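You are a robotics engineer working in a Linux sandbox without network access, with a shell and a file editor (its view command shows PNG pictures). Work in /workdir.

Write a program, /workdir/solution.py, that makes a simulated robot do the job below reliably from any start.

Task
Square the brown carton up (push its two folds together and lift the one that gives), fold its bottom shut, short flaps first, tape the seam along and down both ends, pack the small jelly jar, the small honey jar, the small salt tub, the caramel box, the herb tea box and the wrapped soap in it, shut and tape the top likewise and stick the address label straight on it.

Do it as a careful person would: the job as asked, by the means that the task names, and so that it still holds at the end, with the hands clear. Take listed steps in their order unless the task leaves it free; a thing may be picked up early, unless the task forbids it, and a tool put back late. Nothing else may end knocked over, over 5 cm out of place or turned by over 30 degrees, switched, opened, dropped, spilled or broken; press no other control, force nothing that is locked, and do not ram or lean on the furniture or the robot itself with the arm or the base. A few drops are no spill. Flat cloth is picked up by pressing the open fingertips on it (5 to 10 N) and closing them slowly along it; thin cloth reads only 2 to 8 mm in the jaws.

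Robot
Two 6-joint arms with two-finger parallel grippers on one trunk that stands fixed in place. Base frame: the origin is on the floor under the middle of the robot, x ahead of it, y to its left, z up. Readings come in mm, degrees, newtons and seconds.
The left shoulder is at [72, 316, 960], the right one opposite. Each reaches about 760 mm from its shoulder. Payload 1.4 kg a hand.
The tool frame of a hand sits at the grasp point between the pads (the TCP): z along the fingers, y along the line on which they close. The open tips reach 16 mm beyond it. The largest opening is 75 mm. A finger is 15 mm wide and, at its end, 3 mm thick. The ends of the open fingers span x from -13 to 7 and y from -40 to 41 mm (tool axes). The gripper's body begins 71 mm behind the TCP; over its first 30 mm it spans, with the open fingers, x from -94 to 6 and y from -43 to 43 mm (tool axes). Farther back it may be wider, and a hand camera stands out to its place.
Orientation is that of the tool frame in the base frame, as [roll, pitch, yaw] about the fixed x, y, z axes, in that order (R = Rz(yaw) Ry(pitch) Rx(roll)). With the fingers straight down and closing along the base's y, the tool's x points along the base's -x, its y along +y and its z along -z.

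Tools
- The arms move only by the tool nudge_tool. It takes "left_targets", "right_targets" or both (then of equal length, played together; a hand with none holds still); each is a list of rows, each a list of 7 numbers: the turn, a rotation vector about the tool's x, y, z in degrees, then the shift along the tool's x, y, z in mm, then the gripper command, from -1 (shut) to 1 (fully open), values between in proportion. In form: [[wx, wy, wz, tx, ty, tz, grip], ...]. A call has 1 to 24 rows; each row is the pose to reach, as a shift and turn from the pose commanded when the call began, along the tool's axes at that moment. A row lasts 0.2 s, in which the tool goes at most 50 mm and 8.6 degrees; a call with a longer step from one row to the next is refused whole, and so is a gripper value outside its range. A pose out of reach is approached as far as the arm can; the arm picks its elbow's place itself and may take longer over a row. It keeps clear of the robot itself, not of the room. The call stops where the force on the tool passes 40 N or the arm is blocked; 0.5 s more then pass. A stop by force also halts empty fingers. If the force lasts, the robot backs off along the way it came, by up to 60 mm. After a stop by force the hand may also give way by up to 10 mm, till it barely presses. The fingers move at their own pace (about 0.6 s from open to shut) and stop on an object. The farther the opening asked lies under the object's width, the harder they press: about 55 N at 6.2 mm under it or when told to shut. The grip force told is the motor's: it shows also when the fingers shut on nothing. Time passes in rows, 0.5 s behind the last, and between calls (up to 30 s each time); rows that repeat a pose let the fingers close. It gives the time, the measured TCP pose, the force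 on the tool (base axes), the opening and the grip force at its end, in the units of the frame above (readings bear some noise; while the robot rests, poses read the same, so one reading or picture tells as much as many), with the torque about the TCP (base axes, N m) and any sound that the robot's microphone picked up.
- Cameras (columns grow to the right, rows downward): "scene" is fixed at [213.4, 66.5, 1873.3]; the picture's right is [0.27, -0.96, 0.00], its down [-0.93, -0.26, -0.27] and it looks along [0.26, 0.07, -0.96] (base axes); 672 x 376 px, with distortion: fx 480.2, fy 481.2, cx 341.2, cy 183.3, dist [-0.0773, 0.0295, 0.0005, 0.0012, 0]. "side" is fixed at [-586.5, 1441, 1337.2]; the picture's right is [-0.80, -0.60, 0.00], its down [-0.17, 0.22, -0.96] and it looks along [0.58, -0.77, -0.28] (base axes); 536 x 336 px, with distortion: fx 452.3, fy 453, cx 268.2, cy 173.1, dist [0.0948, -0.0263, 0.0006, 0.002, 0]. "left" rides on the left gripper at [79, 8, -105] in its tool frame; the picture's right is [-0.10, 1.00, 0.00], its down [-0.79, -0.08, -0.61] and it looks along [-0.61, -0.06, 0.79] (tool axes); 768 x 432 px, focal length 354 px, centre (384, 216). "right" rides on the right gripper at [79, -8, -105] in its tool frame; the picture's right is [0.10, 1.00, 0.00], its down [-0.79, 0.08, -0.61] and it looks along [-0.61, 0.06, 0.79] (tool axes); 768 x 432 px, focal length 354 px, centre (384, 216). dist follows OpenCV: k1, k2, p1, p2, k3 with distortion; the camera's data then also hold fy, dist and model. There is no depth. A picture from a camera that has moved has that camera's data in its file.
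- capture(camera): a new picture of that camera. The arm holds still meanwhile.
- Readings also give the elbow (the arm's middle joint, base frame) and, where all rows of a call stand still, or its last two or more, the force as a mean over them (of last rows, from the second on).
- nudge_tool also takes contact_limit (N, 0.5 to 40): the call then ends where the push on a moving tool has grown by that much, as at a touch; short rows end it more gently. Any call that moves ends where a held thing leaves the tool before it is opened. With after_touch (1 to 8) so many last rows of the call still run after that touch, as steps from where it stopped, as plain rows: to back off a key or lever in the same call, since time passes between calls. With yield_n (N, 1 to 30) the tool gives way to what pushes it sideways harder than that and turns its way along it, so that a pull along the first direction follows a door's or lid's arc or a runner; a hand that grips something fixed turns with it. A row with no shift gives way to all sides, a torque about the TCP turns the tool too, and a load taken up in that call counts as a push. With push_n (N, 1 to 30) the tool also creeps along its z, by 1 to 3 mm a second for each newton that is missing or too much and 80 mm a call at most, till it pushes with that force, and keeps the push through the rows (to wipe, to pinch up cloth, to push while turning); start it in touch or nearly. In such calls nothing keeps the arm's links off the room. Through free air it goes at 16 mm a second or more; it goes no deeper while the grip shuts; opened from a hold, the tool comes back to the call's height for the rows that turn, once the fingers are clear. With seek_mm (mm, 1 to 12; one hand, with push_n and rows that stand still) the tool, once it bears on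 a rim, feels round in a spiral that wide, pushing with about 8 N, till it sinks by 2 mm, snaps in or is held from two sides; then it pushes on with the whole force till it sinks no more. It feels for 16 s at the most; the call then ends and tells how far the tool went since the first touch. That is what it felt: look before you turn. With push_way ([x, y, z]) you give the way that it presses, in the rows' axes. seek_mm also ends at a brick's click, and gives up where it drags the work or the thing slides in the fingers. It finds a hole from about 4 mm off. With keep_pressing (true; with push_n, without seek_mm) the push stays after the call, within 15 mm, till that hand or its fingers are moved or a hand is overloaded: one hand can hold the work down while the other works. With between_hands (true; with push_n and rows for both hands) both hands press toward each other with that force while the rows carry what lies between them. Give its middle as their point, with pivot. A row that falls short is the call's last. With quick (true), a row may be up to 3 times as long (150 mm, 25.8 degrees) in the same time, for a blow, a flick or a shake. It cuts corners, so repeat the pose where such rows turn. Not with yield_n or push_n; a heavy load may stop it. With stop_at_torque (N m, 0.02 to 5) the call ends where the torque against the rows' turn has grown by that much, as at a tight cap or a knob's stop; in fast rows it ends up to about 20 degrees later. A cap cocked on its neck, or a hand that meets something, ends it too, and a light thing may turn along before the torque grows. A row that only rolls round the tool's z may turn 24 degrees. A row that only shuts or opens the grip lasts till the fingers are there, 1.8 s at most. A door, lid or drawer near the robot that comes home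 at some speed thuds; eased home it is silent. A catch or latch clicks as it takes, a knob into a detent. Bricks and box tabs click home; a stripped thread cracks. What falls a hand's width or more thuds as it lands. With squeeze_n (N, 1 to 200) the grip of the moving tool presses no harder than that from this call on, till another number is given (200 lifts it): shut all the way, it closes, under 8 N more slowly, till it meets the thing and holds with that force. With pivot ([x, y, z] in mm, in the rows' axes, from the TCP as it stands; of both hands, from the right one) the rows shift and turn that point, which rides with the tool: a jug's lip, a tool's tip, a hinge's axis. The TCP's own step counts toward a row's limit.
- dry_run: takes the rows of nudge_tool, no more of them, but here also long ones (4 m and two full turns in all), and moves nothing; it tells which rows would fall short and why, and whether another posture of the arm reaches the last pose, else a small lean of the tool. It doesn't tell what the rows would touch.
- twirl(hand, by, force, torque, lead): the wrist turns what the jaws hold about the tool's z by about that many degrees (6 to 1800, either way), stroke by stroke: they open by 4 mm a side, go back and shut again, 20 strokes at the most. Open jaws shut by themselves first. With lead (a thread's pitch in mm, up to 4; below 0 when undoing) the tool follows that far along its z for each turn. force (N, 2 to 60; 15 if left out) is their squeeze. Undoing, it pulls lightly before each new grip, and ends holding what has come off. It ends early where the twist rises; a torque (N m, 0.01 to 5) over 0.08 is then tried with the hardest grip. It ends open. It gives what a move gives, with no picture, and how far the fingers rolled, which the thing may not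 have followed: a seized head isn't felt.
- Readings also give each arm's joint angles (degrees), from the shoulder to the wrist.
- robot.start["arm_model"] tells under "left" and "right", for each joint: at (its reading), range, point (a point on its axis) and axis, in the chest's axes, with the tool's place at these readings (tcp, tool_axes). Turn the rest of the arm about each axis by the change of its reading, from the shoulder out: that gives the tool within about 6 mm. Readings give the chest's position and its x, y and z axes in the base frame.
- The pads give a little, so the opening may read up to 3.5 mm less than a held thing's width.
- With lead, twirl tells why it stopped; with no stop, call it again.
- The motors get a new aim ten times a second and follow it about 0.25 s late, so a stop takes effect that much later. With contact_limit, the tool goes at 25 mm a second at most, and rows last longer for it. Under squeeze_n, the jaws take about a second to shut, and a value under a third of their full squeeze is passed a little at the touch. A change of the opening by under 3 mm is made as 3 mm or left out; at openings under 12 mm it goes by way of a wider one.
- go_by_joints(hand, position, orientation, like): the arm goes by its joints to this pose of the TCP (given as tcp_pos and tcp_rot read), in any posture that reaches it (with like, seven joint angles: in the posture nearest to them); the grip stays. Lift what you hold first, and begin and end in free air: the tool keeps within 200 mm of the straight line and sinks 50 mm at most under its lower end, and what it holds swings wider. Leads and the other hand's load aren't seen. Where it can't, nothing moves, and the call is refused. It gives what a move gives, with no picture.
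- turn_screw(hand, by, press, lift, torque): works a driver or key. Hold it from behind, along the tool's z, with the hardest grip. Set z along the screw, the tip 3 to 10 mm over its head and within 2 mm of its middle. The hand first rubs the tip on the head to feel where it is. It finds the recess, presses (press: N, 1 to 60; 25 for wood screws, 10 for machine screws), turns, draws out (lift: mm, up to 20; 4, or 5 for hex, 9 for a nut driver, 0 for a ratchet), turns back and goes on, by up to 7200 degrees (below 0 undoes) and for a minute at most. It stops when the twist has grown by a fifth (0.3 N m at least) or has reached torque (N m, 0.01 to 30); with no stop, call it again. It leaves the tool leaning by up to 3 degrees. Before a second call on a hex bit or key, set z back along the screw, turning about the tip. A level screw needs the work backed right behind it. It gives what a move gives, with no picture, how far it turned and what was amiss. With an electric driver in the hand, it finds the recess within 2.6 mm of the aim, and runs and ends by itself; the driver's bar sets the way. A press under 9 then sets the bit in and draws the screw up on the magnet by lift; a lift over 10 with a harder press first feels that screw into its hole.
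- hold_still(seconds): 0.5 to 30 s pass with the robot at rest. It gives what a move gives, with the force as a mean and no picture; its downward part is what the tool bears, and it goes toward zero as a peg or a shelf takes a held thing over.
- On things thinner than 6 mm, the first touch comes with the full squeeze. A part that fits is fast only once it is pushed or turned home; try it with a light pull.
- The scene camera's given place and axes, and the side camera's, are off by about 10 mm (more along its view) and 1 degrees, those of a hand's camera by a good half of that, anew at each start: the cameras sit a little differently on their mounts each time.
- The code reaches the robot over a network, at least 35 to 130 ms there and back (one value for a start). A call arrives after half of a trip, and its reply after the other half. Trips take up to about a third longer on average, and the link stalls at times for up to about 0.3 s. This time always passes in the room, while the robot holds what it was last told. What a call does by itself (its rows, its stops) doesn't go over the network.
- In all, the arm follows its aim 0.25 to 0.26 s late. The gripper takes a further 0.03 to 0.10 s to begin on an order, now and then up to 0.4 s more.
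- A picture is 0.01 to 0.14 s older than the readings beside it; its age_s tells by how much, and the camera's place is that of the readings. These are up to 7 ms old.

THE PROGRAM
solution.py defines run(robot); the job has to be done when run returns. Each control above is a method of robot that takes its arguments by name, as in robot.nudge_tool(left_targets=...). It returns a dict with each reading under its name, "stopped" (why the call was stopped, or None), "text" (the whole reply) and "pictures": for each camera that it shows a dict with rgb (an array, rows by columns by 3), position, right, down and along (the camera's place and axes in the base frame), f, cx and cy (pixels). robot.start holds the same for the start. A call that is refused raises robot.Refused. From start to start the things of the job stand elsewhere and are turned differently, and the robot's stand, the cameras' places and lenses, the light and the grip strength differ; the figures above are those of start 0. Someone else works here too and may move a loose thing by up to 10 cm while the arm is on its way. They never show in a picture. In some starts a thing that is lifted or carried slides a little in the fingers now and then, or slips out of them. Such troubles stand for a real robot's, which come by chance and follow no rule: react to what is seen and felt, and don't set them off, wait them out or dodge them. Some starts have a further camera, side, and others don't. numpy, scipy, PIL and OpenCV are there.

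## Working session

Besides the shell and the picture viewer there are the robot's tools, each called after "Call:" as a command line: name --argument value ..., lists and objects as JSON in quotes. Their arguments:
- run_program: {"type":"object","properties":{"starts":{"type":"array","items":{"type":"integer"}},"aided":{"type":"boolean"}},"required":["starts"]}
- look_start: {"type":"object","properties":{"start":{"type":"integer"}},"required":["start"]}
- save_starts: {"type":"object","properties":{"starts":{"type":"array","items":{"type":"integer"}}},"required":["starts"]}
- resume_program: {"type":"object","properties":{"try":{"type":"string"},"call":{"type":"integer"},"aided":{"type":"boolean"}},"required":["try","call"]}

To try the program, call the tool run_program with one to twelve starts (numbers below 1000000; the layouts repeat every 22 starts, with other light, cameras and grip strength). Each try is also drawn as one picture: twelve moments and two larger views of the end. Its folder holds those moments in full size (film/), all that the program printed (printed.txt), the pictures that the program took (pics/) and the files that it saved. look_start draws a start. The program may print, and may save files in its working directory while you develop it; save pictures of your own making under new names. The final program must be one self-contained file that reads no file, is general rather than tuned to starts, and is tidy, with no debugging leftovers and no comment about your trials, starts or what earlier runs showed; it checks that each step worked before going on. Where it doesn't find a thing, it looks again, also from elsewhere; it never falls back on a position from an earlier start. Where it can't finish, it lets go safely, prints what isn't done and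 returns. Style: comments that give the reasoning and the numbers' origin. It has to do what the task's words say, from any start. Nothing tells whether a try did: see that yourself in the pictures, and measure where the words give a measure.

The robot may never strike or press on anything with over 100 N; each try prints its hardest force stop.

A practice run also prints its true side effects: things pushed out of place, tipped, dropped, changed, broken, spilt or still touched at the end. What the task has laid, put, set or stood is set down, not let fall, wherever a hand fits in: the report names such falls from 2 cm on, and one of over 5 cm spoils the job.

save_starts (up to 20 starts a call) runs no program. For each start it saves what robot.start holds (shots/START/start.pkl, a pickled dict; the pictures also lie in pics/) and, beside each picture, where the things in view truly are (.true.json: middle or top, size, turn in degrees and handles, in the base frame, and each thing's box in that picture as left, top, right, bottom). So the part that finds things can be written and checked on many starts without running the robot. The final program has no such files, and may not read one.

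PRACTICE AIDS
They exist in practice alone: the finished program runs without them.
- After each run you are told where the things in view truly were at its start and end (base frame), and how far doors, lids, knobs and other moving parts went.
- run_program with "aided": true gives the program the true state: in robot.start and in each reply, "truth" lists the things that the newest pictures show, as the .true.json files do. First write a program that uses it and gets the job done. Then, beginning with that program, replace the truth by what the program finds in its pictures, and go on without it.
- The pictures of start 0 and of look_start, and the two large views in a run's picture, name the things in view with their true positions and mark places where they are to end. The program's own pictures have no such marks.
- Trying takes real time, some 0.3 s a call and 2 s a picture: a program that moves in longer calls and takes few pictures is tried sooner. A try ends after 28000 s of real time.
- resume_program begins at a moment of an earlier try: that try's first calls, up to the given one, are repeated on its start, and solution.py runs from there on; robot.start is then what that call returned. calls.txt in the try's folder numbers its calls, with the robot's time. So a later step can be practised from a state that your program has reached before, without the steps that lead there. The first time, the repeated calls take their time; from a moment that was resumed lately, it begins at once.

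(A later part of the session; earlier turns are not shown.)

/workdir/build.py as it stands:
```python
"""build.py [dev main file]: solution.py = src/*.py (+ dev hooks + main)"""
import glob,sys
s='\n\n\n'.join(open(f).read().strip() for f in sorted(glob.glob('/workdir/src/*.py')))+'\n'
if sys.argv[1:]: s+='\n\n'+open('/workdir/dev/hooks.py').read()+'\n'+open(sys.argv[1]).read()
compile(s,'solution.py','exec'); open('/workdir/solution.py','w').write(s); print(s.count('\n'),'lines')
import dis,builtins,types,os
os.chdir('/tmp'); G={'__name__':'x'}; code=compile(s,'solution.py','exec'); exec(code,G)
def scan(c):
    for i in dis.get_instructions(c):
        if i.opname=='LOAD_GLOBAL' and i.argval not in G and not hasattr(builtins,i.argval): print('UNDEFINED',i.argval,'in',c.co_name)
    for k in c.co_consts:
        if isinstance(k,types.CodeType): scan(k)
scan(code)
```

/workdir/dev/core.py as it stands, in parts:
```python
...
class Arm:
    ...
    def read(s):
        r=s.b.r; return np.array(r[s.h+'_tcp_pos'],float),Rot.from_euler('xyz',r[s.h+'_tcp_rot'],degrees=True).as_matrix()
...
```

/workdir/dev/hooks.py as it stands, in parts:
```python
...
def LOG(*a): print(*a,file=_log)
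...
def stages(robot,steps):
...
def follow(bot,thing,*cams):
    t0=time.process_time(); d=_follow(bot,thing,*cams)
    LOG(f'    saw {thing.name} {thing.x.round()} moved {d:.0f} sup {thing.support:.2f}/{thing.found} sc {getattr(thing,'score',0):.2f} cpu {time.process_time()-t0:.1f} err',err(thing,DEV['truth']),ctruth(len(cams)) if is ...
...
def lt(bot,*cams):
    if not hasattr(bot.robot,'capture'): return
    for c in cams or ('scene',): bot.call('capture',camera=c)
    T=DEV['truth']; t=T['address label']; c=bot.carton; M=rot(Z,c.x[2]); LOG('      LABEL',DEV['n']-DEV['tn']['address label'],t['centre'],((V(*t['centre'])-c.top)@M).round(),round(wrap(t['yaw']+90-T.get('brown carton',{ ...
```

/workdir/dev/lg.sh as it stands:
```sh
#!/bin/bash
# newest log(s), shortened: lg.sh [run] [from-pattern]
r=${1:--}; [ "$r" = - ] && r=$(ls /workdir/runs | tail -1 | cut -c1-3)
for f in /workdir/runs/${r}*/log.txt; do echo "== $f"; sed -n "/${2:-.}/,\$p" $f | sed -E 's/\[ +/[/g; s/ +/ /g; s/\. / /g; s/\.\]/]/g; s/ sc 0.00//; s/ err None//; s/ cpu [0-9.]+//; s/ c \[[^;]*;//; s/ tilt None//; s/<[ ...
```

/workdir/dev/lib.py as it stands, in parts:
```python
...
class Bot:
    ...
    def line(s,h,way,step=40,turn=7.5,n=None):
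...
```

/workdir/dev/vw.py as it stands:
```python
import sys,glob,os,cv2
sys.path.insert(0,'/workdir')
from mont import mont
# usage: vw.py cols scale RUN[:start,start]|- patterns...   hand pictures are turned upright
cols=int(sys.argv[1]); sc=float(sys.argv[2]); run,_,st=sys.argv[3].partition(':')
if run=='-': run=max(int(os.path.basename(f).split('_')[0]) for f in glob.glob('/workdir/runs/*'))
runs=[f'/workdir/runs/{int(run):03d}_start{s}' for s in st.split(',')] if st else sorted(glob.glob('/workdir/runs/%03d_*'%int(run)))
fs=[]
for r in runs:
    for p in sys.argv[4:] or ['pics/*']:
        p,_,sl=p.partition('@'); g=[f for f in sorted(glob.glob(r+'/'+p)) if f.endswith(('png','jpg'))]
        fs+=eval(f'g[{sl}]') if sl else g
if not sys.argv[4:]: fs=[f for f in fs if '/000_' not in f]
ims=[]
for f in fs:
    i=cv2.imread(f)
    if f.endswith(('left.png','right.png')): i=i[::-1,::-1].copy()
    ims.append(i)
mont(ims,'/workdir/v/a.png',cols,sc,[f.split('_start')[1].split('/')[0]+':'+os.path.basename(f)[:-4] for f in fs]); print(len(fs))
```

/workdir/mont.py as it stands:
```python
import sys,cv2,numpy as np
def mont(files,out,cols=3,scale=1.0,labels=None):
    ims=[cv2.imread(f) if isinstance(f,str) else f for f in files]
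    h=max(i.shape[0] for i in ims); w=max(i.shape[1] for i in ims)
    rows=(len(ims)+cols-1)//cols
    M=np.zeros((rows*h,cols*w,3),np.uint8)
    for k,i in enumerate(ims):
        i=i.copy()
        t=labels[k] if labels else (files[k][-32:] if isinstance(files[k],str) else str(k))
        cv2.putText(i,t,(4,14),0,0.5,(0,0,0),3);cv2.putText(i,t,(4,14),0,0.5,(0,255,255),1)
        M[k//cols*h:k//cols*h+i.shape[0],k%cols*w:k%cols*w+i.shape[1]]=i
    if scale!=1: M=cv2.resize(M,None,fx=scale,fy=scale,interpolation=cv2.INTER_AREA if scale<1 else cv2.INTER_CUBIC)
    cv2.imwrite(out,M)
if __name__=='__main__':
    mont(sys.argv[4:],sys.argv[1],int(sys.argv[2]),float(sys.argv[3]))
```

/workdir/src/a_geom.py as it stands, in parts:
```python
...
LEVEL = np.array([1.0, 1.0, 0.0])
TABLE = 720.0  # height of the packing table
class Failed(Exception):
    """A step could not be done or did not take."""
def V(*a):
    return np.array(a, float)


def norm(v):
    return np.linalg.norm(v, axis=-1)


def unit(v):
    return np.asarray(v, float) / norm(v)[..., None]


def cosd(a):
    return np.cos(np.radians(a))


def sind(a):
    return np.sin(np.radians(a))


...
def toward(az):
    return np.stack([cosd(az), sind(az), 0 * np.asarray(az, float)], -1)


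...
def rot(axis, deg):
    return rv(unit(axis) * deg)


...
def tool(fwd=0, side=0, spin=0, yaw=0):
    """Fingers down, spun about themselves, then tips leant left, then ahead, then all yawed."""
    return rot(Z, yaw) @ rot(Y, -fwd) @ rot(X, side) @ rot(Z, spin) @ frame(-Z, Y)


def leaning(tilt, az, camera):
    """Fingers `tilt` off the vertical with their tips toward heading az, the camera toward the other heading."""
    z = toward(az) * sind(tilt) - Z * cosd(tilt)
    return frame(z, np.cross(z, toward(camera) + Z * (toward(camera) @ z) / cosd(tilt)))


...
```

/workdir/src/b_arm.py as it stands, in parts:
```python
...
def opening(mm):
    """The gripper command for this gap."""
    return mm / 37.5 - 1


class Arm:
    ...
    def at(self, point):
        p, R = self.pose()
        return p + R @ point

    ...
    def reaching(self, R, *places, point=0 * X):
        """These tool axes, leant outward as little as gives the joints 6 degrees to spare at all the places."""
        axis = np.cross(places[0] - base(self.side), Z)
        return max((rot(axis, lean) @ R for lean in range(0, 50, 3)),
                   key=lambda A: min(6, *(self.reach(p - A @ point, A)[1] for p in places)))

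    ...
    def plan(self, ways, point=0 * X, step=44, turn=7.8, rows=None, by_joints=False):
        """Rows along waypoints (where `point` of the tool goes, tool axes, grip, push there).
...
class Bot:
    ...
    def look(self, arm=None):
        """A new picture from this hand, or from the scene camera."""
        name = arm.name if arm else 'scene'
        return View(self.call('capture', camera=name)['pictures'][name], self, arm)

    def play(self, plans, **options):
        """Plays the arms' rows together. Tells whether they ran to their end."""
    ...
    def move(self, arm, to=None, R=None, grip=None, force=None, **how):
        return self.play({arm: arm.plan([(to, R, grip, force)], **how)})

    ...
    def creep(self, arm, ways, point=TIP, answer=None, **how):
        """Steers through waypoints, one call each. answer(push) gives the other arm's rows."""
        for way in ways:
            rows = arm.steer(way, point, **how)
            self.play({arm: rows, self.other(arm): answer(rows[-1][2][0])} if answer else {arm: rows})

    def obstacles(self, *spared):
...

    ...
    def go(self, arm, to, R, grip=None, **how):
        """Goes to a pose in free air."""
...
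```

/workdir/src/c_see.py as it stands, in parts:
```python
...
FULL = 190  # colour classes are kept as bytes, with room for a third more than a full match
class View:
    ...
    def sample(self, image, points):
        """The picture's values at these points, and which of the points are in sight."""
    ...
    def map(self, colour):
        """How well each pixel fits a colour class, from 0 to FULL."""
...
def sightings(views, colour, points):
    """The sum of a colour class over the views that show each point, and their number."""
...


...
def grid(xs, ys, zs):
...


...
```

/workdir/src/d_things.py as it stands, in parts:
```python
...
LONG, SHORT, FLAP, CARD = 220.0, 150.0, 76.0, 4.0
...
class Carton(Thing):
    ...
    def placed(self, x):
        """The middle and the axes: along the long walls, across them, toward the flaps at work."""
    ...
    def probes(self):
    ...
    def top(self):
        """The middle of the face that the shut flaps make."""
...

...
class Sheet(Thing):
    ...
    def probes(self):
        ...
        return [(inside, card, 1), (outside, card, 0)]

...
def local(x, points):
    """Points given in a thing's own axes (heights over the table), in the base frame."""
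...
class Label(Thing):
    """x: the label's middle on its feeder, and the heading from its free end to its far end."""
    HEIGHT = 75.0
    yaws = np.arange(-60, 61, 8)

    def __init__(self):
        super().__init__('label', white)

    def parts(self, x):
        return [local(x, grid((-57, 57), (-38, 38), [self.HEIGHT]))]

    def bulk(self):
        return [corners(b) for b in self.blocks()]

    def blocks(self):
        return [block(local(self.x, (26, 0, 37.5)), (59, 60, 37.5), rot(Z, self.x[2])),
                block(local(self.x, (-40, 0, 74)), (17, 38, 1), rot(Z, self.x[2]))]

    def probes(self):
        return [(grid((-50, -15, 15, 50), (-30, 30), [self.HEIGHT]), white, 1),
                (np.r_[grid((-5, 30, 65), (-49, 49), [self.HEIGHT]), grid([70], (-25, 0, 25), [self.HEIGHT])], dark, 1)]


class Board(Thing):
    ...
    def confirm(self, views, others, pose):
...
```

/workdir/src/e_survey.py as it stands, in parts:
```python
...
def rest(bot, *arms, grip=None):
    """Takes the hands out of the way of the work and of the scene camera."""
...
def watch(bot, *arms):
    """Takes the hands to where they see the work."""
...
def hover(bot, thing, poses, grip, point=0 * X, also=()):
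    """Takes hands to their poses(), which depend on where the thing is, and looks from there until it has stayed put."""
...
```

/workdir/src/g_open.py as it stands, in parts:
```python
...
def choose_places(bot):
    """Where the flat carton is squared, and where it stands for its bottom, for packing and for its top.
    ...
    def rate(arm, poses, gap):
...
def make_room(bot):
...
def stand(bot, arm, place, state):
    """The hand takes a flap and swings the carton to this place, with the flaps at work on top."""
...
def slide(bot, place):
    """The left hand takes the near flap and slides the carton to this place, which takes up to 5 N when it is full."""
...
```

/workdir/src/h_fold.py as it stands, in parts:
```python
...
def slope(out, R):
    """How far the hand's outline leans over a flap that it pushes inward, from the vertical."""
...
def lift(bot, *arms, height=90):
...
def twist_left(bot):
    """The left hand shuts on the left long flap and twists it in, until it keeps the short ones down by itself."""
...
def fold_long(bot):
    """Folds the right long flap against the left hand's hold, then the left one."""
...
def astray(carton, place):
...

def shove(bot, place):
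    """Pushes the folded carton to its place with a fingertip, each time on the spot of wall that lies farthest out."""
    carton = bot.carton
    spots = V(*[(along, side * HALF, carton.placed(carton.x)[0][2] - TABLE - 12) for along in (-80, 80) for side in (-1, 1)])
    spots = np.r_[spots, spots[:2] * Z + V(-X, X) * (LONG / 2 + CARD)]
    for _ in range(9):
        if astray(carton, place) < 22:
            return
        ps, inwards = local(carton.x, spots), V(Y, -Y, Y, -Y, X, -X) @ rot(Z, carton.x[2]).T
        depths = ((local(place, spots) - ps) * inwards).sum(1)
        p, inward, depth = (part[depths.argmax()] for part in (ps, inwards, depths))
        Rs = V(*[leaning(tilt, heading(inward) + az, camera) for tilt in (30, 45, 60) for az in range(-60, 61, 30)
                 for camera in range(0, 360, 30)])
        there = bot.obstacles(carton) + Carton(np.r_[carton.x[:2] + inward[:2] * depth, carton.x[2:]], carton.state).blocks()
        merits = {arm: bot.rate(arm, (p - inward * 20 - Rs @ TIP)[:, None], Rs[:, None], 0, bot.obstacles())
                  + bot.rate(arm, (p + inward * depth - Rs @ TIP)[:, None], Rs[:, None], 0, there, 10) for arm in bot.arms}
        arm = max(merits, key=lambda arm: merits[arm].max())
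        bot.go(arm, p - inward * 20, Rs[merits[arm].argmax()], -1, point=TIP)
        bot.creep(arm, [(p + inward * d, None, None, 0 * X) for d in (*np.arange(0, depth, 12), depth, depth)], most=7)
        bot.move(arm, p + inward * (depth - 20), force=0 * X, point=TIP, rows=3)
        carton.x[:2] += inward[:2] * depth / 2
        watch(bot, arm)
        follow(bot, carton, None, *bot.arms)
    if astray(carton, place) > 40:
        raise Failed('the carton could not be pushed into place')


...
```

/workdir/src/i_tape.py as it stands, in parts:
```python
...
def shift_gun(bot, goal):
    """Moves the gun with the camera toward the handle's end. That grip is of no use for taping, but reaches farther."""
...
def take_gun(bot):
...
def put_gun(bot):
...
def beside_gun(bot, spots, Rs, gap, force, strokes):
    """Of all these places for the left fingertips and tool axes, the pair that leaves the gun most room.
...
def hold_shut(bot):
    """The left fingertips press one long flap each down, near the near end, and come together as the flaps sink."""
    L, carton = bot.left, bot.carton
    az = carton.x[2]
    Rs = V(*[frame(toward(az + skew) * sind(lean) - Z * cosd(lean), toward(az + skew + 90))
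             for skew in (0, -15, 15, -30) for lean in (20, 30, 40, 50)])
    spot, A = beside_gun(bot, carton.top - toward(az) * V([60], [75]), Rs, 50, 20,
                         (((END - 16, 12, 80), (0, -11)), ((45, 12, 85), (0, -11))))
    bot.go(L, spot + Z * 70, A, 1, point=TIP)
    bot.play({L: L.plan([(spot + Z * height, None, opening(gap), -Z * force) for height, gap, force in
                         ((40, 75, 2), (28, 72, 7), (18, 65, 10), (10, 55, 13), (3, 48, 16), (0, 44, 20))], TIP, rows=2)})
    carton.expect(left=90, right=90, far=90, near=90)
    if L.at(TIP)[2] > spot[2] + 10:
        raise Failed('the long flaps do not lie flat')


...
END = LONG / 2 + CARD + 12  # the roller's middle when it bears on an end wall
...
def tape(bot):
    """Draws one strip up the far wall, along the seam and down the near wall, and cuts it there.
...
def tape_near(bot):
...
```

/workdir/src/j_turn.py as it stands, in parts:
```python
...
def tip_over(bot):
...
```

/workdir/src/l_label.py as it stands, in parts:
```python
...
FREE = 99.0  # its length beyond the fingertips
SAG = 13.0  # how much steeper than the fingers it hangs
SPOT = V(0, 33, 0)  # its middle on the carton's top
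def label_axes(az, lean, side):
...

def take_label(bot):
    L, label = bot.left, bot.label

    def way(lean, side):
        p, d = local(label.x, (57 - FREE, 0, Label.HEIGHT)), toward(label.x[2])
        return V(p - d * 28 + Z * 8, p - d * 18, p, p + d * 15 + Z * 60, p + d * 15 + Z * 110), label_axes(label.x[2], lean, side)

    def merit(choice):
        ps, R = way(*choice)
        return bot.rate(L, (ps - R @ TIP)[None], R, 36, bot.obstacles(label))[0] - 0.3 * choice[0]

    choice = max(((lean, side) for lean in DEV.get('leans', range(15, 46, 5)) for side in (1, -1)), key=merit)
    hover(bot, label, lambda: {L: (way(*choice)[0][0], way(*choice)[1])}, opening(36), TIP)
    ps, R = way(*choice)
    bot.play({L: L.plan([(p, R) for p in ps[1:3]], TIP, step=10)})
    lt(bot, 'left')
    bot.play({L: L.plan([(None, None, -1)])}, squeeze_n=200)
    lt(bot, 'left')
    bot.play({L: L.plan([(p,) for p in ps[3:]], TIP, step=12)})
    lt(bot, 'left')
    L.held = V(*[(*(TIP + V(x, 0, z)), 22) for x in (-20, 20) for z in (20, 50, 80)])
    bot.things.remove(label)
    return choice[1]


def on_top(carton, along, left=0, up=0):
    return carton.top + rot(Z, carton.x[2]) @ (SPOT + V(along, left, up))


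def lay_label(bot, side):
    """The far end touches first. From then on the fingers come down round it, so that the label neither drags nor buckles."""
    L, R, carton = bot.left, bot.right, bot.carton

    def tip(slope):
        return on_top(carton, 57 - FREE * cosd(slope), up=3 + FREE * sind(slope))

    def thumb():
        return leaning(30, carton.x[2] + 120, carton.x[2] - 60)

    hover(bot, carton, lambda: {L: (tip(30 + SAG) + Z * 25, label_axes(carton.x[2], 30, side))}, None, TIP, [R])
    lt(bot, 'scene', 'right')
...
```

```bash
cd /workdir; python3 - <<'E'
import re
def sub(f,a,b):
    s=open(f).read(); assert s.count(a)==1,(f,a,s.count(a)); open(f,'w').write(s.replace(a,b))
f='src/i_tape.py'
sub(f,'''    spot, A = beside_gun(bot, carton.top - toward(az) * V([60], [75]), Rs, 50, 20,
                         (((END - 16, 12, 80), (0, -11)), ((45, 12, 85), (0, -11))))
    bot.go(L, spot + Z * 70, A, 1, point=TIP)
''','''    spot, A = beside_gun(bot, carton.top - toward(az) * V([60], [75]), Rs, 50, 20,
                         (((END - 16, 12, 80), (0, -11)), ((45, 12, 85), (0, -11))))
    bot.go(L, spot + Z * 70, A, 1, point=TIP)
''')
s=open(f).read()
s+='''

def warmth(warm, green, bright):
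    return np.clip(warm, 0, 1)


def peek(bot):
    """A picture of the far wall, which faces away from all cameras but one that the right hand holds out."""
    R, carton = bot.right, bot.carton
    _, a, n, _ = carton.placed(carton.x)
    Rs = V(*[tool(ahead, aside, spin) for ahead in (10, 25, 40) for aside in (0, 20, 40) for spin in (60, 80, 100)])
    ps = carton.top + grid((130, 170, 210), (-190, -150, -110), (40, 90)) @ V(a, n, Z)
    ps, Rs = np.repeat(ps, len(Rs), 0), np.tile(Rs, (len(ps), 1, 1))
    sight = unit(carton.top + a * LONG / 2 - Z * 30 - ps - Rs @ V(79, -8, -105))
    # The fingers hide the lower half of the picture, so the wall is to lie near this ray, which is in its upper half.
    aim = np.degrees(np.arccos((sight * (Rs @ unit(V(-0.78, 0, 0.62)))).sum(1)))
    best = (bot.rate(R, ps[:, None], Rs[:, None], 75, bot.obstacles(), 25, False) - 60 * sight @ a - np.maximum(aim - 10, 0)).argmax()
    bot.go(R, ps[best], Rs[best], 1)
    return bot.look(R)


def bare(bot):
    """The number of places on the seam and on the end walls that show no tape.

    Tape is at least 0.1 warmer than the card beside it, in any light. Half of that will do, in any one view.
    """
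    carton, views = bot.carton, [peek(bot)]
    watch(bot, *bot.arms)
    follow(bot, carton, None, *bot.arms)
    views += [bot.look(camera) for camera in (None, *bot.arms)]
    turn, count = rot(Z, carton.x[2]), 0
    places = [(X * along, Z) for along in range(-90, 91, 20)]
    places += [(X * end * (LONG / 2 + CARD) - Z * down, X * end) for end in (1, -1) for down in (18, 34)]
    log = []
    for place, normal in places:
        points, contrasts = carton.top + (place + grid([0], np.arange(-60, 61, 4), [0])) @ turn.T, [0]
        for view in views:
            values, seen = view.sample(view.map(warmth), points)
            if seen.all() and unit(view.eye - points[15]) @ turn @ normal > 0.15:
                contrasts.append((np.median(values[11:20]) - np.percentile(values, 20)) / FULL)
        count += max(contrasts) < 0.05
        log.append(int(100 * max(contrasts)))
    LOG('   tape', *log)
    return count


def seal(bot, place):
    """Tapes the folded flaps, with another strip if the first has left gaps."""
    for _ in range(2):
        shove(bot, place)
        take_gun(bot)
        follow(bot, bot.carton, None, bot.left)
        tape(bot)
        tape_near(bot)
        put_gun(bot)
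        follow(bot, bot.carton, None, *bot.arms)
        if not bare(bot):
            return
    raise Failed('the tape does not cover the seam and its ends')
'''
open(f,'w').write(s)

f='src/l_label.py'
s=open(f).read()
s=s[:s.index('def take_label')]+'''def take_label(bot):
    """Takes the label over the carton. Tells on which side of the hand its face is."""
    L, label, carton = bot.left, bot.label, bot.carton

    def way(lean, side):
        p, d = local(label.x, (57 - FREE, 0, Label.HEIGHT)), toward(label.x[2])
        return V(p - d * 28 + Z * 8, p - d * 18, p, p + d * 15 + Z * 60, p + d * 15 + Z * 110), label_axes(label.x[2], lean, side)

    def merit(lean, side):
        ps, R = way(lean, side)
        return bot.rate(L, (ps - R @ TIP)[None], R, 36, bot.obstacles(label))[0] - 0.3 * lean

    for _ in range(3):
        lean, side = max(((lean, side) for lean in range(15, 46, 5) for side in (1, -1)), key=lambda choice: merit(*choice))
        hover(bot, label, lambda: {L: (way(lean, side)[0][0], way(lean, side)[1])}, opening(36), TIP)
        ps, R = way(lean, side)
        bot.play({L: L.plan([(p, R) for p in ps[1:3]], TIP, step=10)})
        bot.play({L: L.plan([(None, None, -1)])}, squeeze_n=200)
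        bot.play({L: L.plan([(p,) for p in ps[3:]], TIP, step=12)})
        L.held = V(*[(*(TIP + V(x, 0, z)), 22) for x in (-20, 20) for z in (20, 50, 80)])
        hover(bot, carton, lambda: {L: (over_label(carton, 30 + SAG) + Z * 25, label_axes(carton.x[2], 30, side))}, None, TIP,
              [bot.right])
        total, count = sightings([bot.look()], white, local(label.x, label.probes()[0][0]))
        LOG('   feeder', total.sum(), count.sum())
        if total.sum() <= 0.3 * count.sum():
            return side
        L.held = None
    raise Failed('the label did not come off its feeder')


def on_top(carton, along, left=0, up=0):
    """A point given from the middle of the label's place."""
    return carton.top + rot(Z, carton.x[2]) @ (SPOT + V(along, left, up))


def over_label(carton, slope):
    """The fingertips' place when the label's far end is on its spot and the label rises from there at this slope."""
    return on_top(carton, 57 - FREE * cosd(slope), up=3 + FREE * sind(slope))


def lay_label(bot, side):
    """The far end touches first. From then on the fingers come down round it, so that the label neither drags nor buckles.

    The right fingertips hold it while the left ones slip off, and then rub it on, line by line.
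    """
    L, R, carton = bot.left, bot.right, bot.carton
    lt(bot, 'scene', 'right')
    bot.play({L: L.plan([(over_label(carton, slope), label_axes(carton.x[2], 30, side)) for slope in (30 + SAG, 35, 26, 17, 9, 2)],
                        TIP, rows=3)})
    L.held = None
    lines = [on_top(carton, along * way, left) for left, way in ((0, 1), (14, -1), (28, 1), (0, -1), (-14, 1), (-28, -1))
             for along in (48, 16, -16, -48)]
    A = R.reaching(leaning(30, carton.x[2] + 120, carton.x[2] - 60), *lines, point=TIP)
    bot.go(R, on_top(carton, 40, up=35), A, -1, point=TIP)
    bot.play({R: R.plan([(on_top(carton, 40), None, None, -2 * Z), (None, None, None, -8 * Z)], TIP, rows=3)})
    bot.move(L, over_label(carton, 2) + Z * 6, grip=opening(14), point=TIP, rows=3)
    bot.move(L, over_label(carton, 2) + Z * 8 - toward(carton.x[2]) * 45, point=TIP, step=8)
    lift(bot, L, height=50)
    watch(bot, L)
    lt(bot, 'scene', 'left')
    bot.creep(R, [(p, None, None, -7 * Z) for p in lines], rows=2, rolling=True, most=9)
    lift(bot, R, height=50)
    watch(bot, R)
    lt(bot, 'scene', 'left', 'right')


def stick_label(bot):
    shove(bot, bot.places['top'], 60)
    lay_label(bot, take_label(bot))
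    follow(bot, bot.carton, None, *bot.arms)
    stuck = Label(bot.carton.top[2] - TABLE)
    seen = stuck.confirm([bot.look(camera) for camera in (None, *bot.arms)], [], on_top(bot.carton, 0) * LEVEL + Z * bot.carton.x[2])
    LOG('   label', seen, stuck.support, stuck.x - bot.carton.x[:3])
    if not seen or abs(stuck.x[2] - bot.carton.x[2]) > 8:
        raise Failed('the label does not lie straight on the carton')
'''
open(f,'w').write(s)
sub('src/l_label.py','Label.HEIGHT','label.height')
f='src/d_things.py'
s=open(f).read()
s=s.replace('''    HEIGHT = 75.0
    yaws = np.arange(-60, 61, 8)

    def __init__(self):
        super().__init__('label', white)
''','''    yaws = np.arange(-60, 61, 8)

    def __init__(self, height=75.0):
        super().__init__('label', white)
        self.height = height
''').replace('self.HEIGHT','self.height')
open(f,'w').write(s)
f='src/h_fold.py'
sub(f,'def shove(bot, place):','def shove(bot, place, within=22):')
sub(f,'if astray(carton, place) < 22:','if astray(carton, place) < within:')
sub(f,'if astray(carton, place) > 40:','if astray(carton, place) > within + 18:')
E
cat > dev/m.py <<'E'
def s_room(bot):
    choose_places(bot); LOG('places',bot.flat_place,bot.places); make_room(bot)
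def s_twist(bot):
    twist_left(bot); follow(bot,bot.carton,None)
def s_long(bot):
    fold_long(bot); watch(bot,*bot.arms); follow(bot,bot.carton,None,*bot.arms)
def s_turn(bot):
    shove(bot,bot.places['bottom'],45); tip_over(bot)
def s_home(bot):
    if bot.gun_home is not None: shift_gun(bot,bot.gun_home)
    rest(bot)
STEPS=[('survey',s_survey),('room',s_room),('drag',drag),('open',open_tube),('stand',lambda b:stand(b,b.left,b.places['bottom'],'on flaps')),
 ('fold',fold_far),('near',fold_near),('twist',s_twist),('long',s_long),('seal',lambda b:seal(b,b.places['bottom'])),('turn',s_turn),('right',set_upright),('pack',pack),
 ('slide',lambda b:slide(b,b.places['top'])),('fold2',fold_far),('near2',fold_near),('twist2',s_twist),('long2',s_long),('seal2',lambda b:seal(b,b.places['top'])),('label',stick_label),('home',s_home)]
def run(robot): stages(robot,STEPS)
E
cat > dev/x.py <<'E'
def ex(bot):
    bot.label.height=75; bot.places={'top':V(500,-35,-29)}; LOG(bare(bot)); stick_label(bot)
STEPS=[('end',ex)]
def run(robot): stages(robot,STEPS)
E
python3 build.py dev/x.py
```

```text
2586 lines
```

Call:
resume_program --try "088_start1" --call 629 --aided true

```text
start 1: the program ran to its end; ended at 921 s after 66 calls; force stops 0; side effects: none; picture: runs/091_start1/film.png
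truly, at the start (base frame, mm): brown carton middle [539.0, -40.0, 722.0], turned -100.0 degrees; small jelly jar middle [438.0, 242.0, 751.0], turned -137.0 degrees; brown carton inside top [495.0, -32.0, 798.0], turned -100.0 degrees; small honey jar middle [545.0, 364.0, 751.0], turned -42.0 degrees; small salt tub middle [525.0, 496.0, 750.0], turned 70.0 degrees; caramel box middle [377.0, -52.0, 750.0], turned -107.0 degrees; herb tea box middle [419.0, -373.0, 752.0], turned -89.0 degrees; wrapped soap middle [419.0, -461.0, 737.0], turned -116.0 degrees; address label middle [659.0, 353.0, 795.0], turned -99.0 degrees; brown carton back bottom flap middle [427.0, -173.0, 731.0], turned to 0.0 degrees (shut 90.0, open 0.0); brown carton right bottom flap middle [425.0, -208.0, 724.0], turned to -0.0 degrees (shut 90.0, open 0.0); brown carton front bottom flap middle [452.0, -25.0, 722.0], turned to 0.0 degrees (shut 90.0, open 0.0); brown carton left bottom flap middle [461.0, 9.0, 728.0], turned to 0.0 degrees (shut 90.0, open 0.0); brown carton back wall middle [514.0, -188.0, 731.0], turned to 178.0 degrees (shut 90.0, open 0.0); brown carton left wall middle [545.0, -5.0, 728.0], turned to 2.0 degrees (shut 90.0, open 0.0); brown carton back top flap middle [602.0, -203.0, 731.0], turned to 0.0 degrees (shut 90.0, open 0.0)
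truly, at the end (base frame, mm): brown carton middle [512.0, -139.0, 772.0], turned 159.0 degrees; address label middle [552.0, -34.0, 826.0], turned -112.0 degrees; brown carton front top flap middle [526.0, -103.0, 823.0], turned to 90.3 degrees (shut 90.0, open 0.0); brown carton right top flap middle [471.0, -40.0, 819.0], turned to 90.0 degrees (shut 90.0, open 0.0); brown carton right wall middle [436.0, -26.0, 772.0], turned to 89.5 degrees (shut 90.0, open 0.0); brown carton back top flap middle [553.0, -31.0, 823.0], turned to 90.3 degrees (shut 90.0, open 0.0); brown carton front bottom flap middle [526.0, -103.0, 722.0], turned to 90.0 degrees (shut 90.0, open 0.0); brown carton back wall middle [567.0, 5.0, 772.0], turned to 90.5 degrees (shut 90.0, open 0.0); red tape gun middle [602.0, -422.0, 749.0], turned 50.0 degrees
truly, parts that move: brown carton back bottom flap turns from 90 (shut) to 0 (open) degrees: 0 at the start, 0 to 0 on the way, 0 at the end; brown carton right bottom flap turns from 90 (shut) to 0 (open) degrees: -0 at the start, -0 to -0 on the way, -0 at the end; brown carton front bottom flap turns from 90 (shut) to 0 (open) degrees: 0 at the start, 0 to 90 on the way, 90 at the end; brown carton left bottom flap turns from 90 (shut) to 0 (open) degrees: 0 at the start, 0 to 0 on the way, 0 at the end; brown carton back wall turns from 90 (shut) to 0 (open) degrees: 178 at the start, 90.5 to 178 on the way, 90.5 at the end; brown carton left wall turns from 90 (shut) to 0 (open) degrees: 2 at the start, 2 to 89.5 on the way, 89.5 at the end; brown carton back top flap turns from 90 (shut) to 0 (open) degrees: 0 at the start, 0 to 90.3 on the way, 90.3 at the end; brown carton front top flap turns from 90 (shut) to 0 (open) degrees: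 90.3 at the start, 90.2 to 90.3 on the way, 90.3 at the end
DONE 919
```

```bash
cd /workdir; dev/lg.sh
```

```text
== /workdir/runs/091_start1/log.txt
restored /workdir/runs/088_start1/ck_end.key
CKPT end call 629 t 852
#630 t854 go | r [635 -230 853] e[-2 -2 -1] f[0 0.3 -0.2] g75
 dq [3 -0.3 0.1 -0.5 1.2 1.5]
#632 t857 go | r [306 -231 987] e[0 2 0] f[-0.5 -0.4 0.4] g75
 saw carton [498 -40 -28 90 84 87 90 88] moved 0 sup 0.88/429 sc 0.54 fb=90 bt=90 ft=90 lt=90 rt=90 bw=90 lw=90 rw=90
 tape 25 25 25 24 24 24 23 22 21 21 0 0 0 27
3
#639 t863 go | l [587 364 806] e[1 -1 2] f[1 -0.3 -0.9] g36
 saw label [653 352 -9] moved 3 sup 0.99/84 sc 0.76 err [-6.4 -0.7 -0.1] 
#642 t865 take_label | l [613 359 798] e[2 0 3] f[0.7 -0.2 -0.6] g36
#643 t866 take_label | l [614 359 801] e[3 0 6] f[1.8 -0.3 -1.5] g0
#644 t869 take_label | l [628 356 904] e[2 0 -1] f[0.4 -0 -0.4] g0
#645 t872 go | l [498 -4 918] e[-2 0 -4] f[-2 2 0.9] g0
 saw carton [499 -40 -28 90 84 87 81 88] moved 1 sup 0.94/366 sc 0.54 fb=90 bt=90 ft=90 lt=90 rt=90 bw=90 lw=90 rw=90
 feeder 0.29473684210526313 8
 LABEL 0 [525.0, -21.0, 886.0] [14 29 59] -1 44 [849.0, 923.0] heard: ripheard: ripheard: rip, snap, ripheard: snap
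#652 t877 lay_label | l [476 7 838] e[-1 -2 4] f[2.5 -1.9 -1.8] g0
#653 t880 go | r [549 -30 863] e[0 0 1] f[0.6 0.6 -1.6] g0
#654 t881 lay_label | r [548 -31 831] e[-2 -2 4] f[1.3 1.7 -11.4] g0
#655 t883 lay_label | l [474 8 836] e[-3 -1 -4] f[-2.4 2.4 1.4] g14
#656 t884 lay_label | l [435 29 837] e[-2 -1 -4] f[-3.5 3.4 2.9] g14
#657 t885 lift | l [436 28 890] e[-1 -2 -1] f[-2.2 2.2 1.4] g14
#658 t890 go | l [306 233 987] e[0 0 0] f[-0.8 0.5 3.3] g75
 LABEL 0 [513.0, -13.0, 825.0] [0 31 -2] -1 0 [824.0, 826.0] 
#661 t891 lay_label | r [549 -33 831] e[-8 1 4] f[1.7 0.7 -7.8] g0
#662 t892 lay_label | r [545 -30 831] e[16 -11 4] f[0.9 2.8 -8.1] g0
#663 t893 lay_label | r [520 -9 831] e[19 -5 4] f[-3.4 2.4 -5.6] g0
#664 t894 lay_label | r [475 12 831] e[3 0 4] f[-4.4 2.2 -7.5] g0
#665 t895 lay_label | r [471 15 831] e[-7 -8 5] f[-3.3 4.4 -11.6] g0
#666 t896 lay_label | r [472 15 830] e[-33 6 3] f[0.9 4.3 -9.4] g0
#667 t898 lay_label | r [510 15 830] e[-23 20 3] f[4.3 1.1 -7 ] g0
#668 t898 lay_label | r [565 -10 830] e[2 11 3] f[3.9 -1.6 -6.9] g0
#669 t900 lay_label | r [573 -14 831] e[4 -5 4] f[2.9 -1.1 -8.7] g0
#670 t900 lay_label | r [570 -10 831] e[27 -16 4] f[-0.6 0.3 -5.9] g0
#671 t902 lay_label | r [533 5 831] e[19 -16 4] f[-3.9 2.3 -7.4] g0
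#672 t902 lay_label | r [485 33 831] e[0 -3 4] f[-4.7 2.6 -7.5] g0
#673 t904 lay_label | r [465 30 831] e[-6 18 4] f[-5 -2.3 -3.4] g0
#674 t904 lay_label | r [467 17 831] e[-31 20 4] f[-1.3 -5.6 -6.6] g0
#675 t906 lay_label | r [496 -18 831] e[-31 1 4] f[3.9 -4.6 -11 ] g0
#676 t907 lay_label | r [555 -46 830] e[-2 -13 3] f[4.8 -2.3 -9.4] g0
#677 t908 lay_label | r [561 -51 830] e[10 -5 3] f[3.6 -1.5 -5.6] g0
#678 t909 lay_label | r [559 -48 830] e[36 -16 4] f[-1.7 -0 -5 ] g0
#679 t910 lay_label | r [508 -32 831] e[14 -16 4] f[-5.8 1.8 -7.3] g0
#680 t911 lay_label | r [467 -9 830] e[1 -8 4] f[-5.3 3.7 -8.5] g0
#681 t912 lay_label | r [455 -6 831] e[-4 7 3] f[-5.2 1 -4.7] g0
#682 t913 lay_label | r [457 -8 830] e[-28 19 3] f[-1.7 -2 -6.9] g0
#683 t914 lay_label | r [476 -28 830] e[-38 15 3] f[3.6 -4.4 -8.8] g0
#684 t915 lay_label | r [538 -66 830] e[-5 -7 3] f[5 -3 -8.7] g0
#685 t917 lift | r [543 -61 874] e[0 -2 -3] f[-0.8 -0.3 2.6] g0
#686 t919 go | r [306 -233 986] e[-1 0 0] f[-0.6 -0.7 0.8] g75
 LABEL 0 [552.0, -34.0, 826.0] [44 30 -1] -1 0 [825.0, 827.0] 
 saw carton [540 -64 -21 90 85 86 91 89] moved 48 sup 0.78/385 sc 0.59 fb=90 bt=90 ft=90 rt=90 bw=90 rw=90
 label True 1.0 [8.8 33.3 -0.7]
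CKPT end call 695 t 919
```

```bash
cd /workdir; ls runs/091_start1/pics/*.png | head -9; python3 dev/vw.py 2 1 091 'pics/*right*@0:1' 'pics/*left*@0:1'
```

```text
runs/091_start1/pics/694_right.png
runs/091_start1/pics/696_right.png
runs/091_start1/pics/698_scene.png
runs/091_start1/pics/699_left.png
runs/091_start1/pics/700_right.png
runs/091_start1/pics/701_scene.png
runs/091_start1/pics/702_left.png
runs/091_start1/pics/703_right.png
runs/091_start1/pics/705_scene.png
2
```

```bash
cd /workdir; python3 dev/vw.py 2 0.9 091 'pics/696*png' 'pics/702*png'
```

```text
2
```

View /workdir/v/a.png

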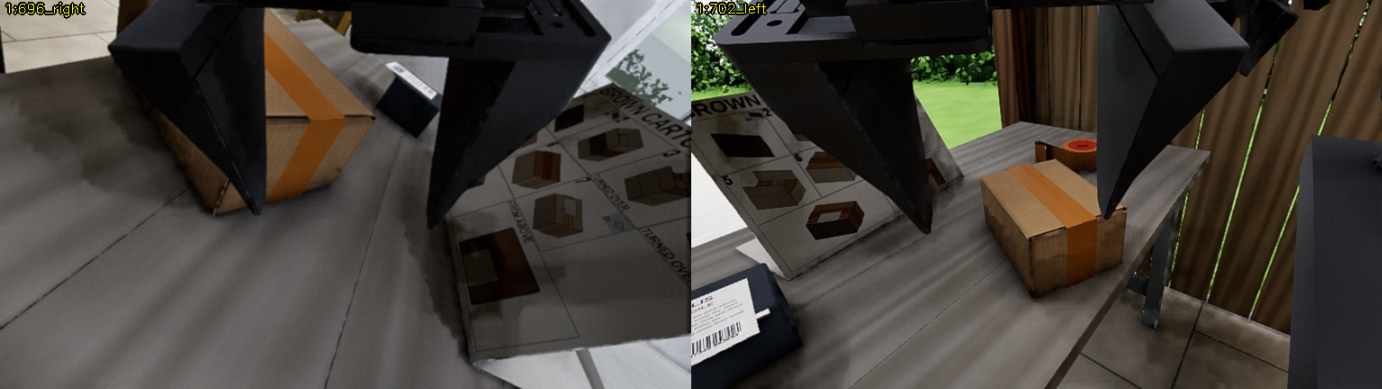

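```bash
cd /workdir; cat > dev/ed.py <<'E'
def sub(f,a,b):
    f='/workdir/src/'+f+'.py' if '/' not in f else f
    s=open(f).read(); assert s.count(a)==1,(f,a[:60],s.count(a)); open(f,'w').write(s.replace(a,b))
def cut(f,a,b,new):
    """replaces from a up to (not including) b; b None = end"""
    f='/workdir/src/'+f+'.py' if '/' not in f else f
    s=open(f).read(); assert s.count(a)==1,(f,a[:60],s.count(a)); i=s.index(a); j=len(s) if b is None else s.index(b,i+1)
    open(f,'w').write(s[:i]+new+s[j:])
E
python3 - <<'E'
exec(open('/workdir/dev/ed.py').read())
sub('i_tape','unit(V(-0.78, 0, 0.62))','unit(V(-0.42, 0, 0.91))')
sub('i_tape','''            if seen.all() and unit(view.eye - points[15]) @ turn @ normal > 0.15:
                contrasts.append((np.median(values[11:20]) - np.percentile(values, 20)) / FULL)''','''            if (seen[:19].all() or seen[12:].all()) and unit(view.eye - points[15]) @ turn @ normal > 0.15:
                contrasts.append((np.median(values[12:19]) - np.percentile(values[seen], 20)) / FULL)''')
cut('l_label','def lay_label','def stick_label','''def lay_label(bot, side):
    """The far end touches first. From then on the fingers come down round it, so that the label neither drags nor buckles.

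    The right fingertips hold it while the left ones slip off.
    """
    L, R, carton = bot.left, bot.right, bot.carton
    lt(bot, 'scene', 'right')
    bot.play({L: L.plan([(over_label(carton, slope), label_axes(carton.x[2], 30, side)) for slope in (30 + SAG, 35, 26, 17, 9, 2)],
                        TIP, rows=3)})
    L.held = None
    A = R.reaching(leaning(30, carton.x[2] + 120, carton.x[2] - 60), on_top(carton, 40), on_top(carton, 40, up=35), point=TIP)
    bot.go(R, on_top(carton, 40, up=35), A, -1, point=TIP)
    bot.play({R: R.plan([(on_top(carton, 40), None, None, -2 * Z), (None, None, None, -8 * Z)], TIP, rows=3)})
    bot.move(L, over_label(carton, 2) + Z * 6, grip=opening(14), point=TIP, rows=3)
    bot.move(L, over_label(carton, 2) + Z * 8 - toward(carton.x[2]) * 45, point=TIP, step=8)
    lift(bot, L, R, height=40)
    watch(bot, R)
    lt(bot, 'scene', 'left')


def rub_label(bot, side):
    """Rubs the label on in lines as wide as a finger, with a finger's back, which is too slippery to drag the carton."""
    L, carton = bot.left, bot.carton
    A, drag = label_axes(carton.x[2], 45, side), -toward(carton.x[2])
    for left in (0, 15, -15, 30, -30):
        bot.play({L: L.plan([(on_top(carton, 54, left, 20), A, -1, 0 * X)], TIP)
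                  + L.plan([(on_top(carton, 54, left, 20), A)], TIP, rows=1)[:0]})
        bot.play({L: L.plan([(on_top(carton, 54, left, 1), A, None, -Z), (None, None, None, -6 * Z)]
                            + [(on_top(carton, along, left, 1), None, None, drag - 6 * Z) for along in (27, 0, -27, -56)]
                            + [(on_top(carton, -62, left, 20), None, None, 0 * X)], TIP, rows=2)})
    watch(bot, L)
    lt(bot, 'scene', 'left', 'right')


''')
sub('l_label','''        bot.play({L: L.plan([(on_top(carton, 54, left, 20), A, -1, 0 * X)], TIP)
                  + L.plan([(on_top(carton, 54, left, 20), A)], TIP, rows=1)[:0]})
''','''        bot.move(L, on_top(carton, 54, left, 20), A, -1, point=TIP)
''')
sub('l_label','''    lay_label(bot, take_label(bot))
''','''    side = take_label(bot)
    lay_label(bot, side)
    rub_label(bot, side)
''')
E
python3 build.py dev/x.py
```

```text
2595 lines
```

Call:
resume_program --try "088_start1" --call 629 --aided true

```text
start 1: the program ran to its end; ended at 943 s after 68 calls; force stops 0; side effects: none; picture: runs/092_start1/film.png
truly, at the start (base frame, mm): brown carton middle [539.0, -40.0, 722.0], turned -100.0 degrees; small jelly jar middle [438.0, 242.0, 751.0], turned -137.0 degrees; brown carton inside top [495.0, -32.0, 798.0], turned -100.0 degrees; small honey jar middle [545.0, 364.0, 751.0], turned -42.0 degrees; small salt tub middle [525.0, 496.0, 750.0], turned 70.0 degrees; caramel box middle [377.0, -52.0, 750.0], turned -107.0 degrees; herb tea box middle [419.0, -373.0, 752.0], turned -89.0 degrees; wrapped soap middle [419.0, -461.0, 737.0], turned -116.0 degrees; address label middle [659.0, 353.0, 795.0], turned -99.0 degrees; brown carton back bottom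 flap middle [427.0, -173.0, 731.0], turned to 0.0 degrees (shut 90.0, open 0.0); brown carton right bottom flap middle [425.0, -208.0, 724.0], turned to -0.0 degrees (shut 90.0, open 0.0); brown carton front bottom flap middle [452.0, -25.0, 722.0], turned to 0.0 degrees (shut 90.0, open 0.0); brown carton left bottom flap middle [461.0, 9.0, 728.0], turned to 0.0 degrees (shut 90.0, open 0.0); brown carton back wall middle [514.0, -188.0, 731.0], turned to 178.0 degrees (shut 90.0, open 0.0); brown carton left wall middle [545.0, -5.0, 728.0], turned to 2.0 degrees (shut 90.0, open 0.0); brown carton back top flap middle [602.0, -203.0, 731.0], turned to 0.0 degrees (shut 90.0, open 0.0)
truly, at the end (base frame, mm): address label middle [350.0, 134.0, 106.0], turned -83.0 degrees; label feeder middle [685.0, 349.0, 757.0], turned -99.0 degrees
truly, parts that move: brown carton back bottom flap turns from 90 (shut) to 0 (open) degrees: 0 at the start, 0 to 0 on the way, 0 at the end; brown carton right bottom flap turns from 90 (shut) to 0 (open) degrees: -0 at the start, -0 to -0 on the way, -0 at the end; brown carton front bottom flap turns from 90 (shut) to 0 (open) degrees: 0 at the start, 0 to 90 on the way, 90 at the end; brown carton left bottom flap turns from 90 (shut) to 0 (open) degrees: 0 at the start, 0 to 0 on the way, 0 at the end; brown carton back wall turns from 90 (shut) to 0 (open) degrees: 178 at the start, 90.5 to 178 on the way, 90.5 at the end; brown carton left wall turns from 90 (shut) to 0 (open) degrees: 2 at the start, 2 to 89.5 on the way, 89.5 at the end; brown carton back top flap turns from 90 (shut) to 0 (open) degrees: 0 at the start, 0 to 90.3 on the way, 90.3 at the end; brown carton front top flap turns from 90 (shut) to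 0 (open) degrees: 90.3 at the start, 90.2 to 90.3 on the way, 90.2 at the end
FAILED end Failed('the carton is not to be seen')
```

```bash
cd /workdir; dev/lg.sh | grep -v 'take_label\|lay_label'
```

```text
== /workdir/runs/092_start1/log.txt
restored /workdir/runs/088_start1/ck_end.key
CKPT end call 629 t 852
#630 t854 go | r [598 -206 856] e[0 -1 0] f[-0.2 -0 1 ] g75
#632 t857 go | r [306 -232 987] e[0 1 0] f[-0.2 -0.2 -0.2] g75
 saw carton [498 -40 -28 90 83 87 89 88] moved 0 sup 0.89/434 sc 0.54 fb=90 bt=90 ft=90 lt=90 rt=90 bw=90 lw=90 rw=90
 tape 25 25 25 25 24 24 23 22 21 21 26 27 28 27
0
#639 t863 go | l [588 364 806] e[1 0 3] f[1 -0.3 -0.6] g36
 saw label [653 352 -9] moved 3 sup 0.96/81 sc 0.76 err [-6.4 -0.8 -0 ] 
#645 t871 go | l [499 -4 919] e[-1 -1 -4] f[-2 2 1] g0
 saw carton [498 -40 -28 89 84 87 80 87] moved 0 sup 0.93/364 sc 0.54 fb=90 bt=90 ft=90 rt=90 bw=90 lw=90 rw=90
 feeder 0.3 8
 LABEL 0 [527.0, -21.0, 889.0] [17 31 62] -1 43 [852.0, 926.0] heard: ripheard: ripheard: rip, snap, ripheard: snap
#653 t879 go | r [553 -28 870] e[4 2 8] f[0.4 0.9 -2.4] g0
#657 t886 lift | l [435 29 880] e[-1 -1 -2] f[-1.2 1.1 0.3] g14 | r [547 -31 863] e[-2 -1 -3] f[-0.3 -0.2 1.8] g0
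#658 t888 go | r [306 -231 987] e[0 1 0] f[-0.4 -0.7 0.9] g75
 LABEL 0 [513.0, -12.0, 826.0] [0 32 -1] 0 0 [824.0, 827.0] 
#661 t890 rub_label | l [562 -36 852] e[1 0 5] f[0.3 -0.6 -0.8] g0
#662 t893 rub_label | l [458 18 845] e[0 1 -2] f[-1.9 1.4 1.4] g0
#663 t895 rub_label | l [569 -23 850] e[1 0 3] f[0.3 -0.4 -0.5] g0
#664 t898 rub_label | l [465 33 844] e[-1 2 -3] f[-2.5 1.8 2.7] g0
#665 t899 rub_label | l [553 -50 850] e[-1 0 3] f[2.3 -2.1 -3 ] g0
#666 t903 rub_label | l [448 5 839] e[-3 0 -7] f[-3.3 3.5 4.1] g0
 ! 667 heard: thud, thud, thud, thud
#667 t904 rub_label | l [574 -10 850] e[-1 0 3] f[-0.5 0.2 -0.1] g0
#668 t908 rub_label | l [464 49 836] e[-9 5 -10] f[-2.1 2 3.7] g0
#669 t909 rub_label | l [546 -64 850] e[-1 -1 3] f[1.8 -1.7 -2.6] g0
#670 t912 rub_label | l [438 -2 837] e[-6 6 -10] f[-0.6 0.4 1.4] g0
#671 t917 go | l [307 232 987] e[0 -1 0] f[-0.9 0.7 3.4] g75
 LABEL 0 [350.0, 134.0, 106.0] [-212 85 -721] 0 0 [105.0, 107.0] heard: thud, thud, thud, thud
#678 t919 go | l [307 233 987] e[0 0 1] f[-0.8 0.6 3.1] g75
#679 t920 go | r [305 -233 985] e[-1 0 -1] f[-0.5 -0.7 1.4] g75
#683 t925 go | l [313 502 973] e[1 0 -1] f[-0.4 0.2 0.2] g75
#684 t928 go | r [310 -350 959] e[-1 0 0] f[0.1 -0.2 0.6] g75
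 dq [1.3 1.7 -2.9 0.7 -0.1 -0 ]
#688 t931 go | l [430 484 965] e[5 1 0] f[0.7 -0.2 -0.9] g75
#689 t933 go | r [402 -320 944] e[-2 -1 -1] f[0.5 0.2 1 ] g75
#693 t940 go | l [353 280 922] e[0 2 -2] f[0.3 -1.4 -1.1] g75
#694 t942 go | r [358 -21 897] e[-1 0 -3] f[-0.9 -0.8 1.8] g75
FAILED end the carton is not to be seen
```

```bash
cd /workdir; python3 - <<'E'
exec(open('/workdir/dev/ed.py').read())
sub('l_label','''    lift(bot, L, R, height=40)
    watch(bot, R)
''','''    lift(bot, L, R, height=30)
''')
cut('l_label','def rub_label','def stick_label','''def rub_label(bot, side):
    """Rubs the label on in lines as wide as a finger. That would drag the carton, so the right hand weighs it down."""
    L, R, carton = bot.left, bot.right, bot.carton
    A, drag, spot = label_axes(carton.x[2], 45, side), -2 * toward(carton.x[2]), on_top(carton, 75, -75)
    bot.move(R, spot + Z * 25, R.reaching(R.aim[1], spot, point=TIP), point=TIP)
    bot.play({R: R.plan([(spot, None, None, -2 * Z), (None, None, None, -18 * Z)], TIP, rows=3)})
    spot = R.at(TIP)
    for left in (0, 15, -15, 30, -30):
        bot.move(L, on_top(carton, 52, left, 18), A, -1, point=TIP)
        bot.play({L: L.plan([(on_top(carton, 52, left, 1), A, None, -Z), (None, None, None, -5 * Z)]
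                            + [(on_top(carton, along, left, 1), None, None, drag - 5 * Z) for along in (25, 0, -25, -52)]
                            + [(on_top(carton, -58, left, 18), None, None, 0 * X)], TIP, rows=2)})
        if norm(R.at(TIP) - spot) > 10:
            break
    lift(bot, L, R, height=40)
    watch(bot, L, R)
    lt(bot, 'scene', 'left', 'right')


''')
E
python3 build.py dev/x.py
```

```text
2600 lines
```

Call:
resume_program --try "088_start1" --call 629 --aided true

```text
start 1: the program ran to its end; ended at 922 s after 54 calls; force stops 0; side effects: none; picture: runs/093_start1/film.png
truly, at the start (base frame, mm): brown carton middle [539.0, -40.0, 722.0], turned -100.0 degrees; small jelly jar middle [438.0, 242.0, 751.0], turned -137.0 degrees; brown carton inside top [495.0, -32.0, 798.0], turned -100.0 degrees; small honey jar middle [545.0, 364.0, 751.0], turned -42.0 degrees; small salt tub middle [525.0, 496.0, 750.0], turned 70.0 degrees; caramel box middle [377.0, -52.0, 750.0], turned -107.0 degrees; herb tea box middle [419.0, -373.0, 752.0], turned -89.0 degrees; wrapped soap middle [419.0, -461.0, 737.0], turned -116.0 degrees; address label middle [659.0, 353.0, 795.0], turned -99.0 degrees; brown carton back bottom flap middle [427.0, -173.0, 731.0], turned to 0.0 degrees (shut 90.0, open 0.0); brown carton right bottom flap middle [425.0, -208.0, 724.0], turned to -0.0 degrees (shut 90.0, open 0.0); brown carton front bottom flap middle [452.0, -25.0, 722.0], turned to 0.0 degrees (shut 90.0, open 0.0); brown carton left bottom flap middle [461.0, 9.0, 728.0], turned to 0.0 degrees (shut 90.0, open 0.0); brown carton back wall middle [514.0, -188.0, 731.0], turned to 178.0 degrees (shut 90.0, open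 0.0); brown carton left wall middle [545.0, -5.0, 728.0], turned to 2.0 degrees (shut 90.0, open 0.0); brown carton back top flap middle [602.0, -203.0, 731.0], turned to 0.0 degrees (shut 90.0, open 0.0)
truly, at the end (base frame, mm): brown carton middle [461.0, -112.0, 772.0], turned 152.0 degrees; address label middle [512.0, -12.0, 825.0], turned -119.0 degrees; brown carton front top flap middle [479.0, -79.0, 823.0], turned to 90.3 degrees (shut 90.0, open 0.0); brown carton right top flap middle [432.0, -9.0, 819.0], turned to 90.0 degrees (shut 90.0, open 0.0); brown carton right wall middle [398.0, 9.0, 772.0], turned to 89.5 degrees (shut 90.0, open 0.0); brown carton left top flap middle [561.0, -80.0, 819.0], turned to 90.0 degrees (shut 90.0, open 0.0); brown carton back top flap middle [514.0, -10.0, 823.0], turned to 90.3 degrees (shut 90.0, open 0.0); brown carton front bottom flap middle [479.0, -79.0, 722.0], turned to 90.0 degrees (shut 90.0, open 0.0); brown carton back wall middle [532.0, 23.0, 772.0], turned to 90.5 degrees (shut 90.0, open 0.0); brown carton left wall middle [595.0, -98.0, 772.0], turned to 89.5 degrees (shut 90.0, open 0.0); red tape gun middle [602.0, -422.0, 749.0], turned 50.0 degrees
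truly, parts that move: brown carton back bottom flap turns from 90 (shut) to 0 (open) degrees: 0 at the start, 0 to 0 on the way, 0 at the end; brown carton right bottom flap turns from 90 (shut) to 0 (open) degrees: -0 at the start, -0 to -0 on the way, -0 at the end; brown carton front bottom flap turns from 90 (shut) to 0 (open) degrees: 0 at the start, 0 to 90 on the way, 90 at the end; brown carton left bottom flap turns from 90 (shut) to 0 (open) degrees: 0 at the start, 0 to 0 on the way, 0 at the end; brown carton back wall turns from 90 (shut) to 0 (open) degrees: 178 at the start, 90.5 to 178 on the way, 90.5 at the end; brown carton left wall turns from 90 (shut) to 0 (open) degrees: 2 at the start, 2 to 89.5 on the way, 89.5 at the end; brown carton back top flap turns from 90 (shut) to 0 (open) degrees: 0 at the start, 0 to 90.3 on the way, 90.3 at the end; brown carton front top flap turns from 90 (shut) to 0 (open) degrees: 90.3 at the start, 90.2 to 90.3 on the way, 90.3 at the end
DONE 921
```

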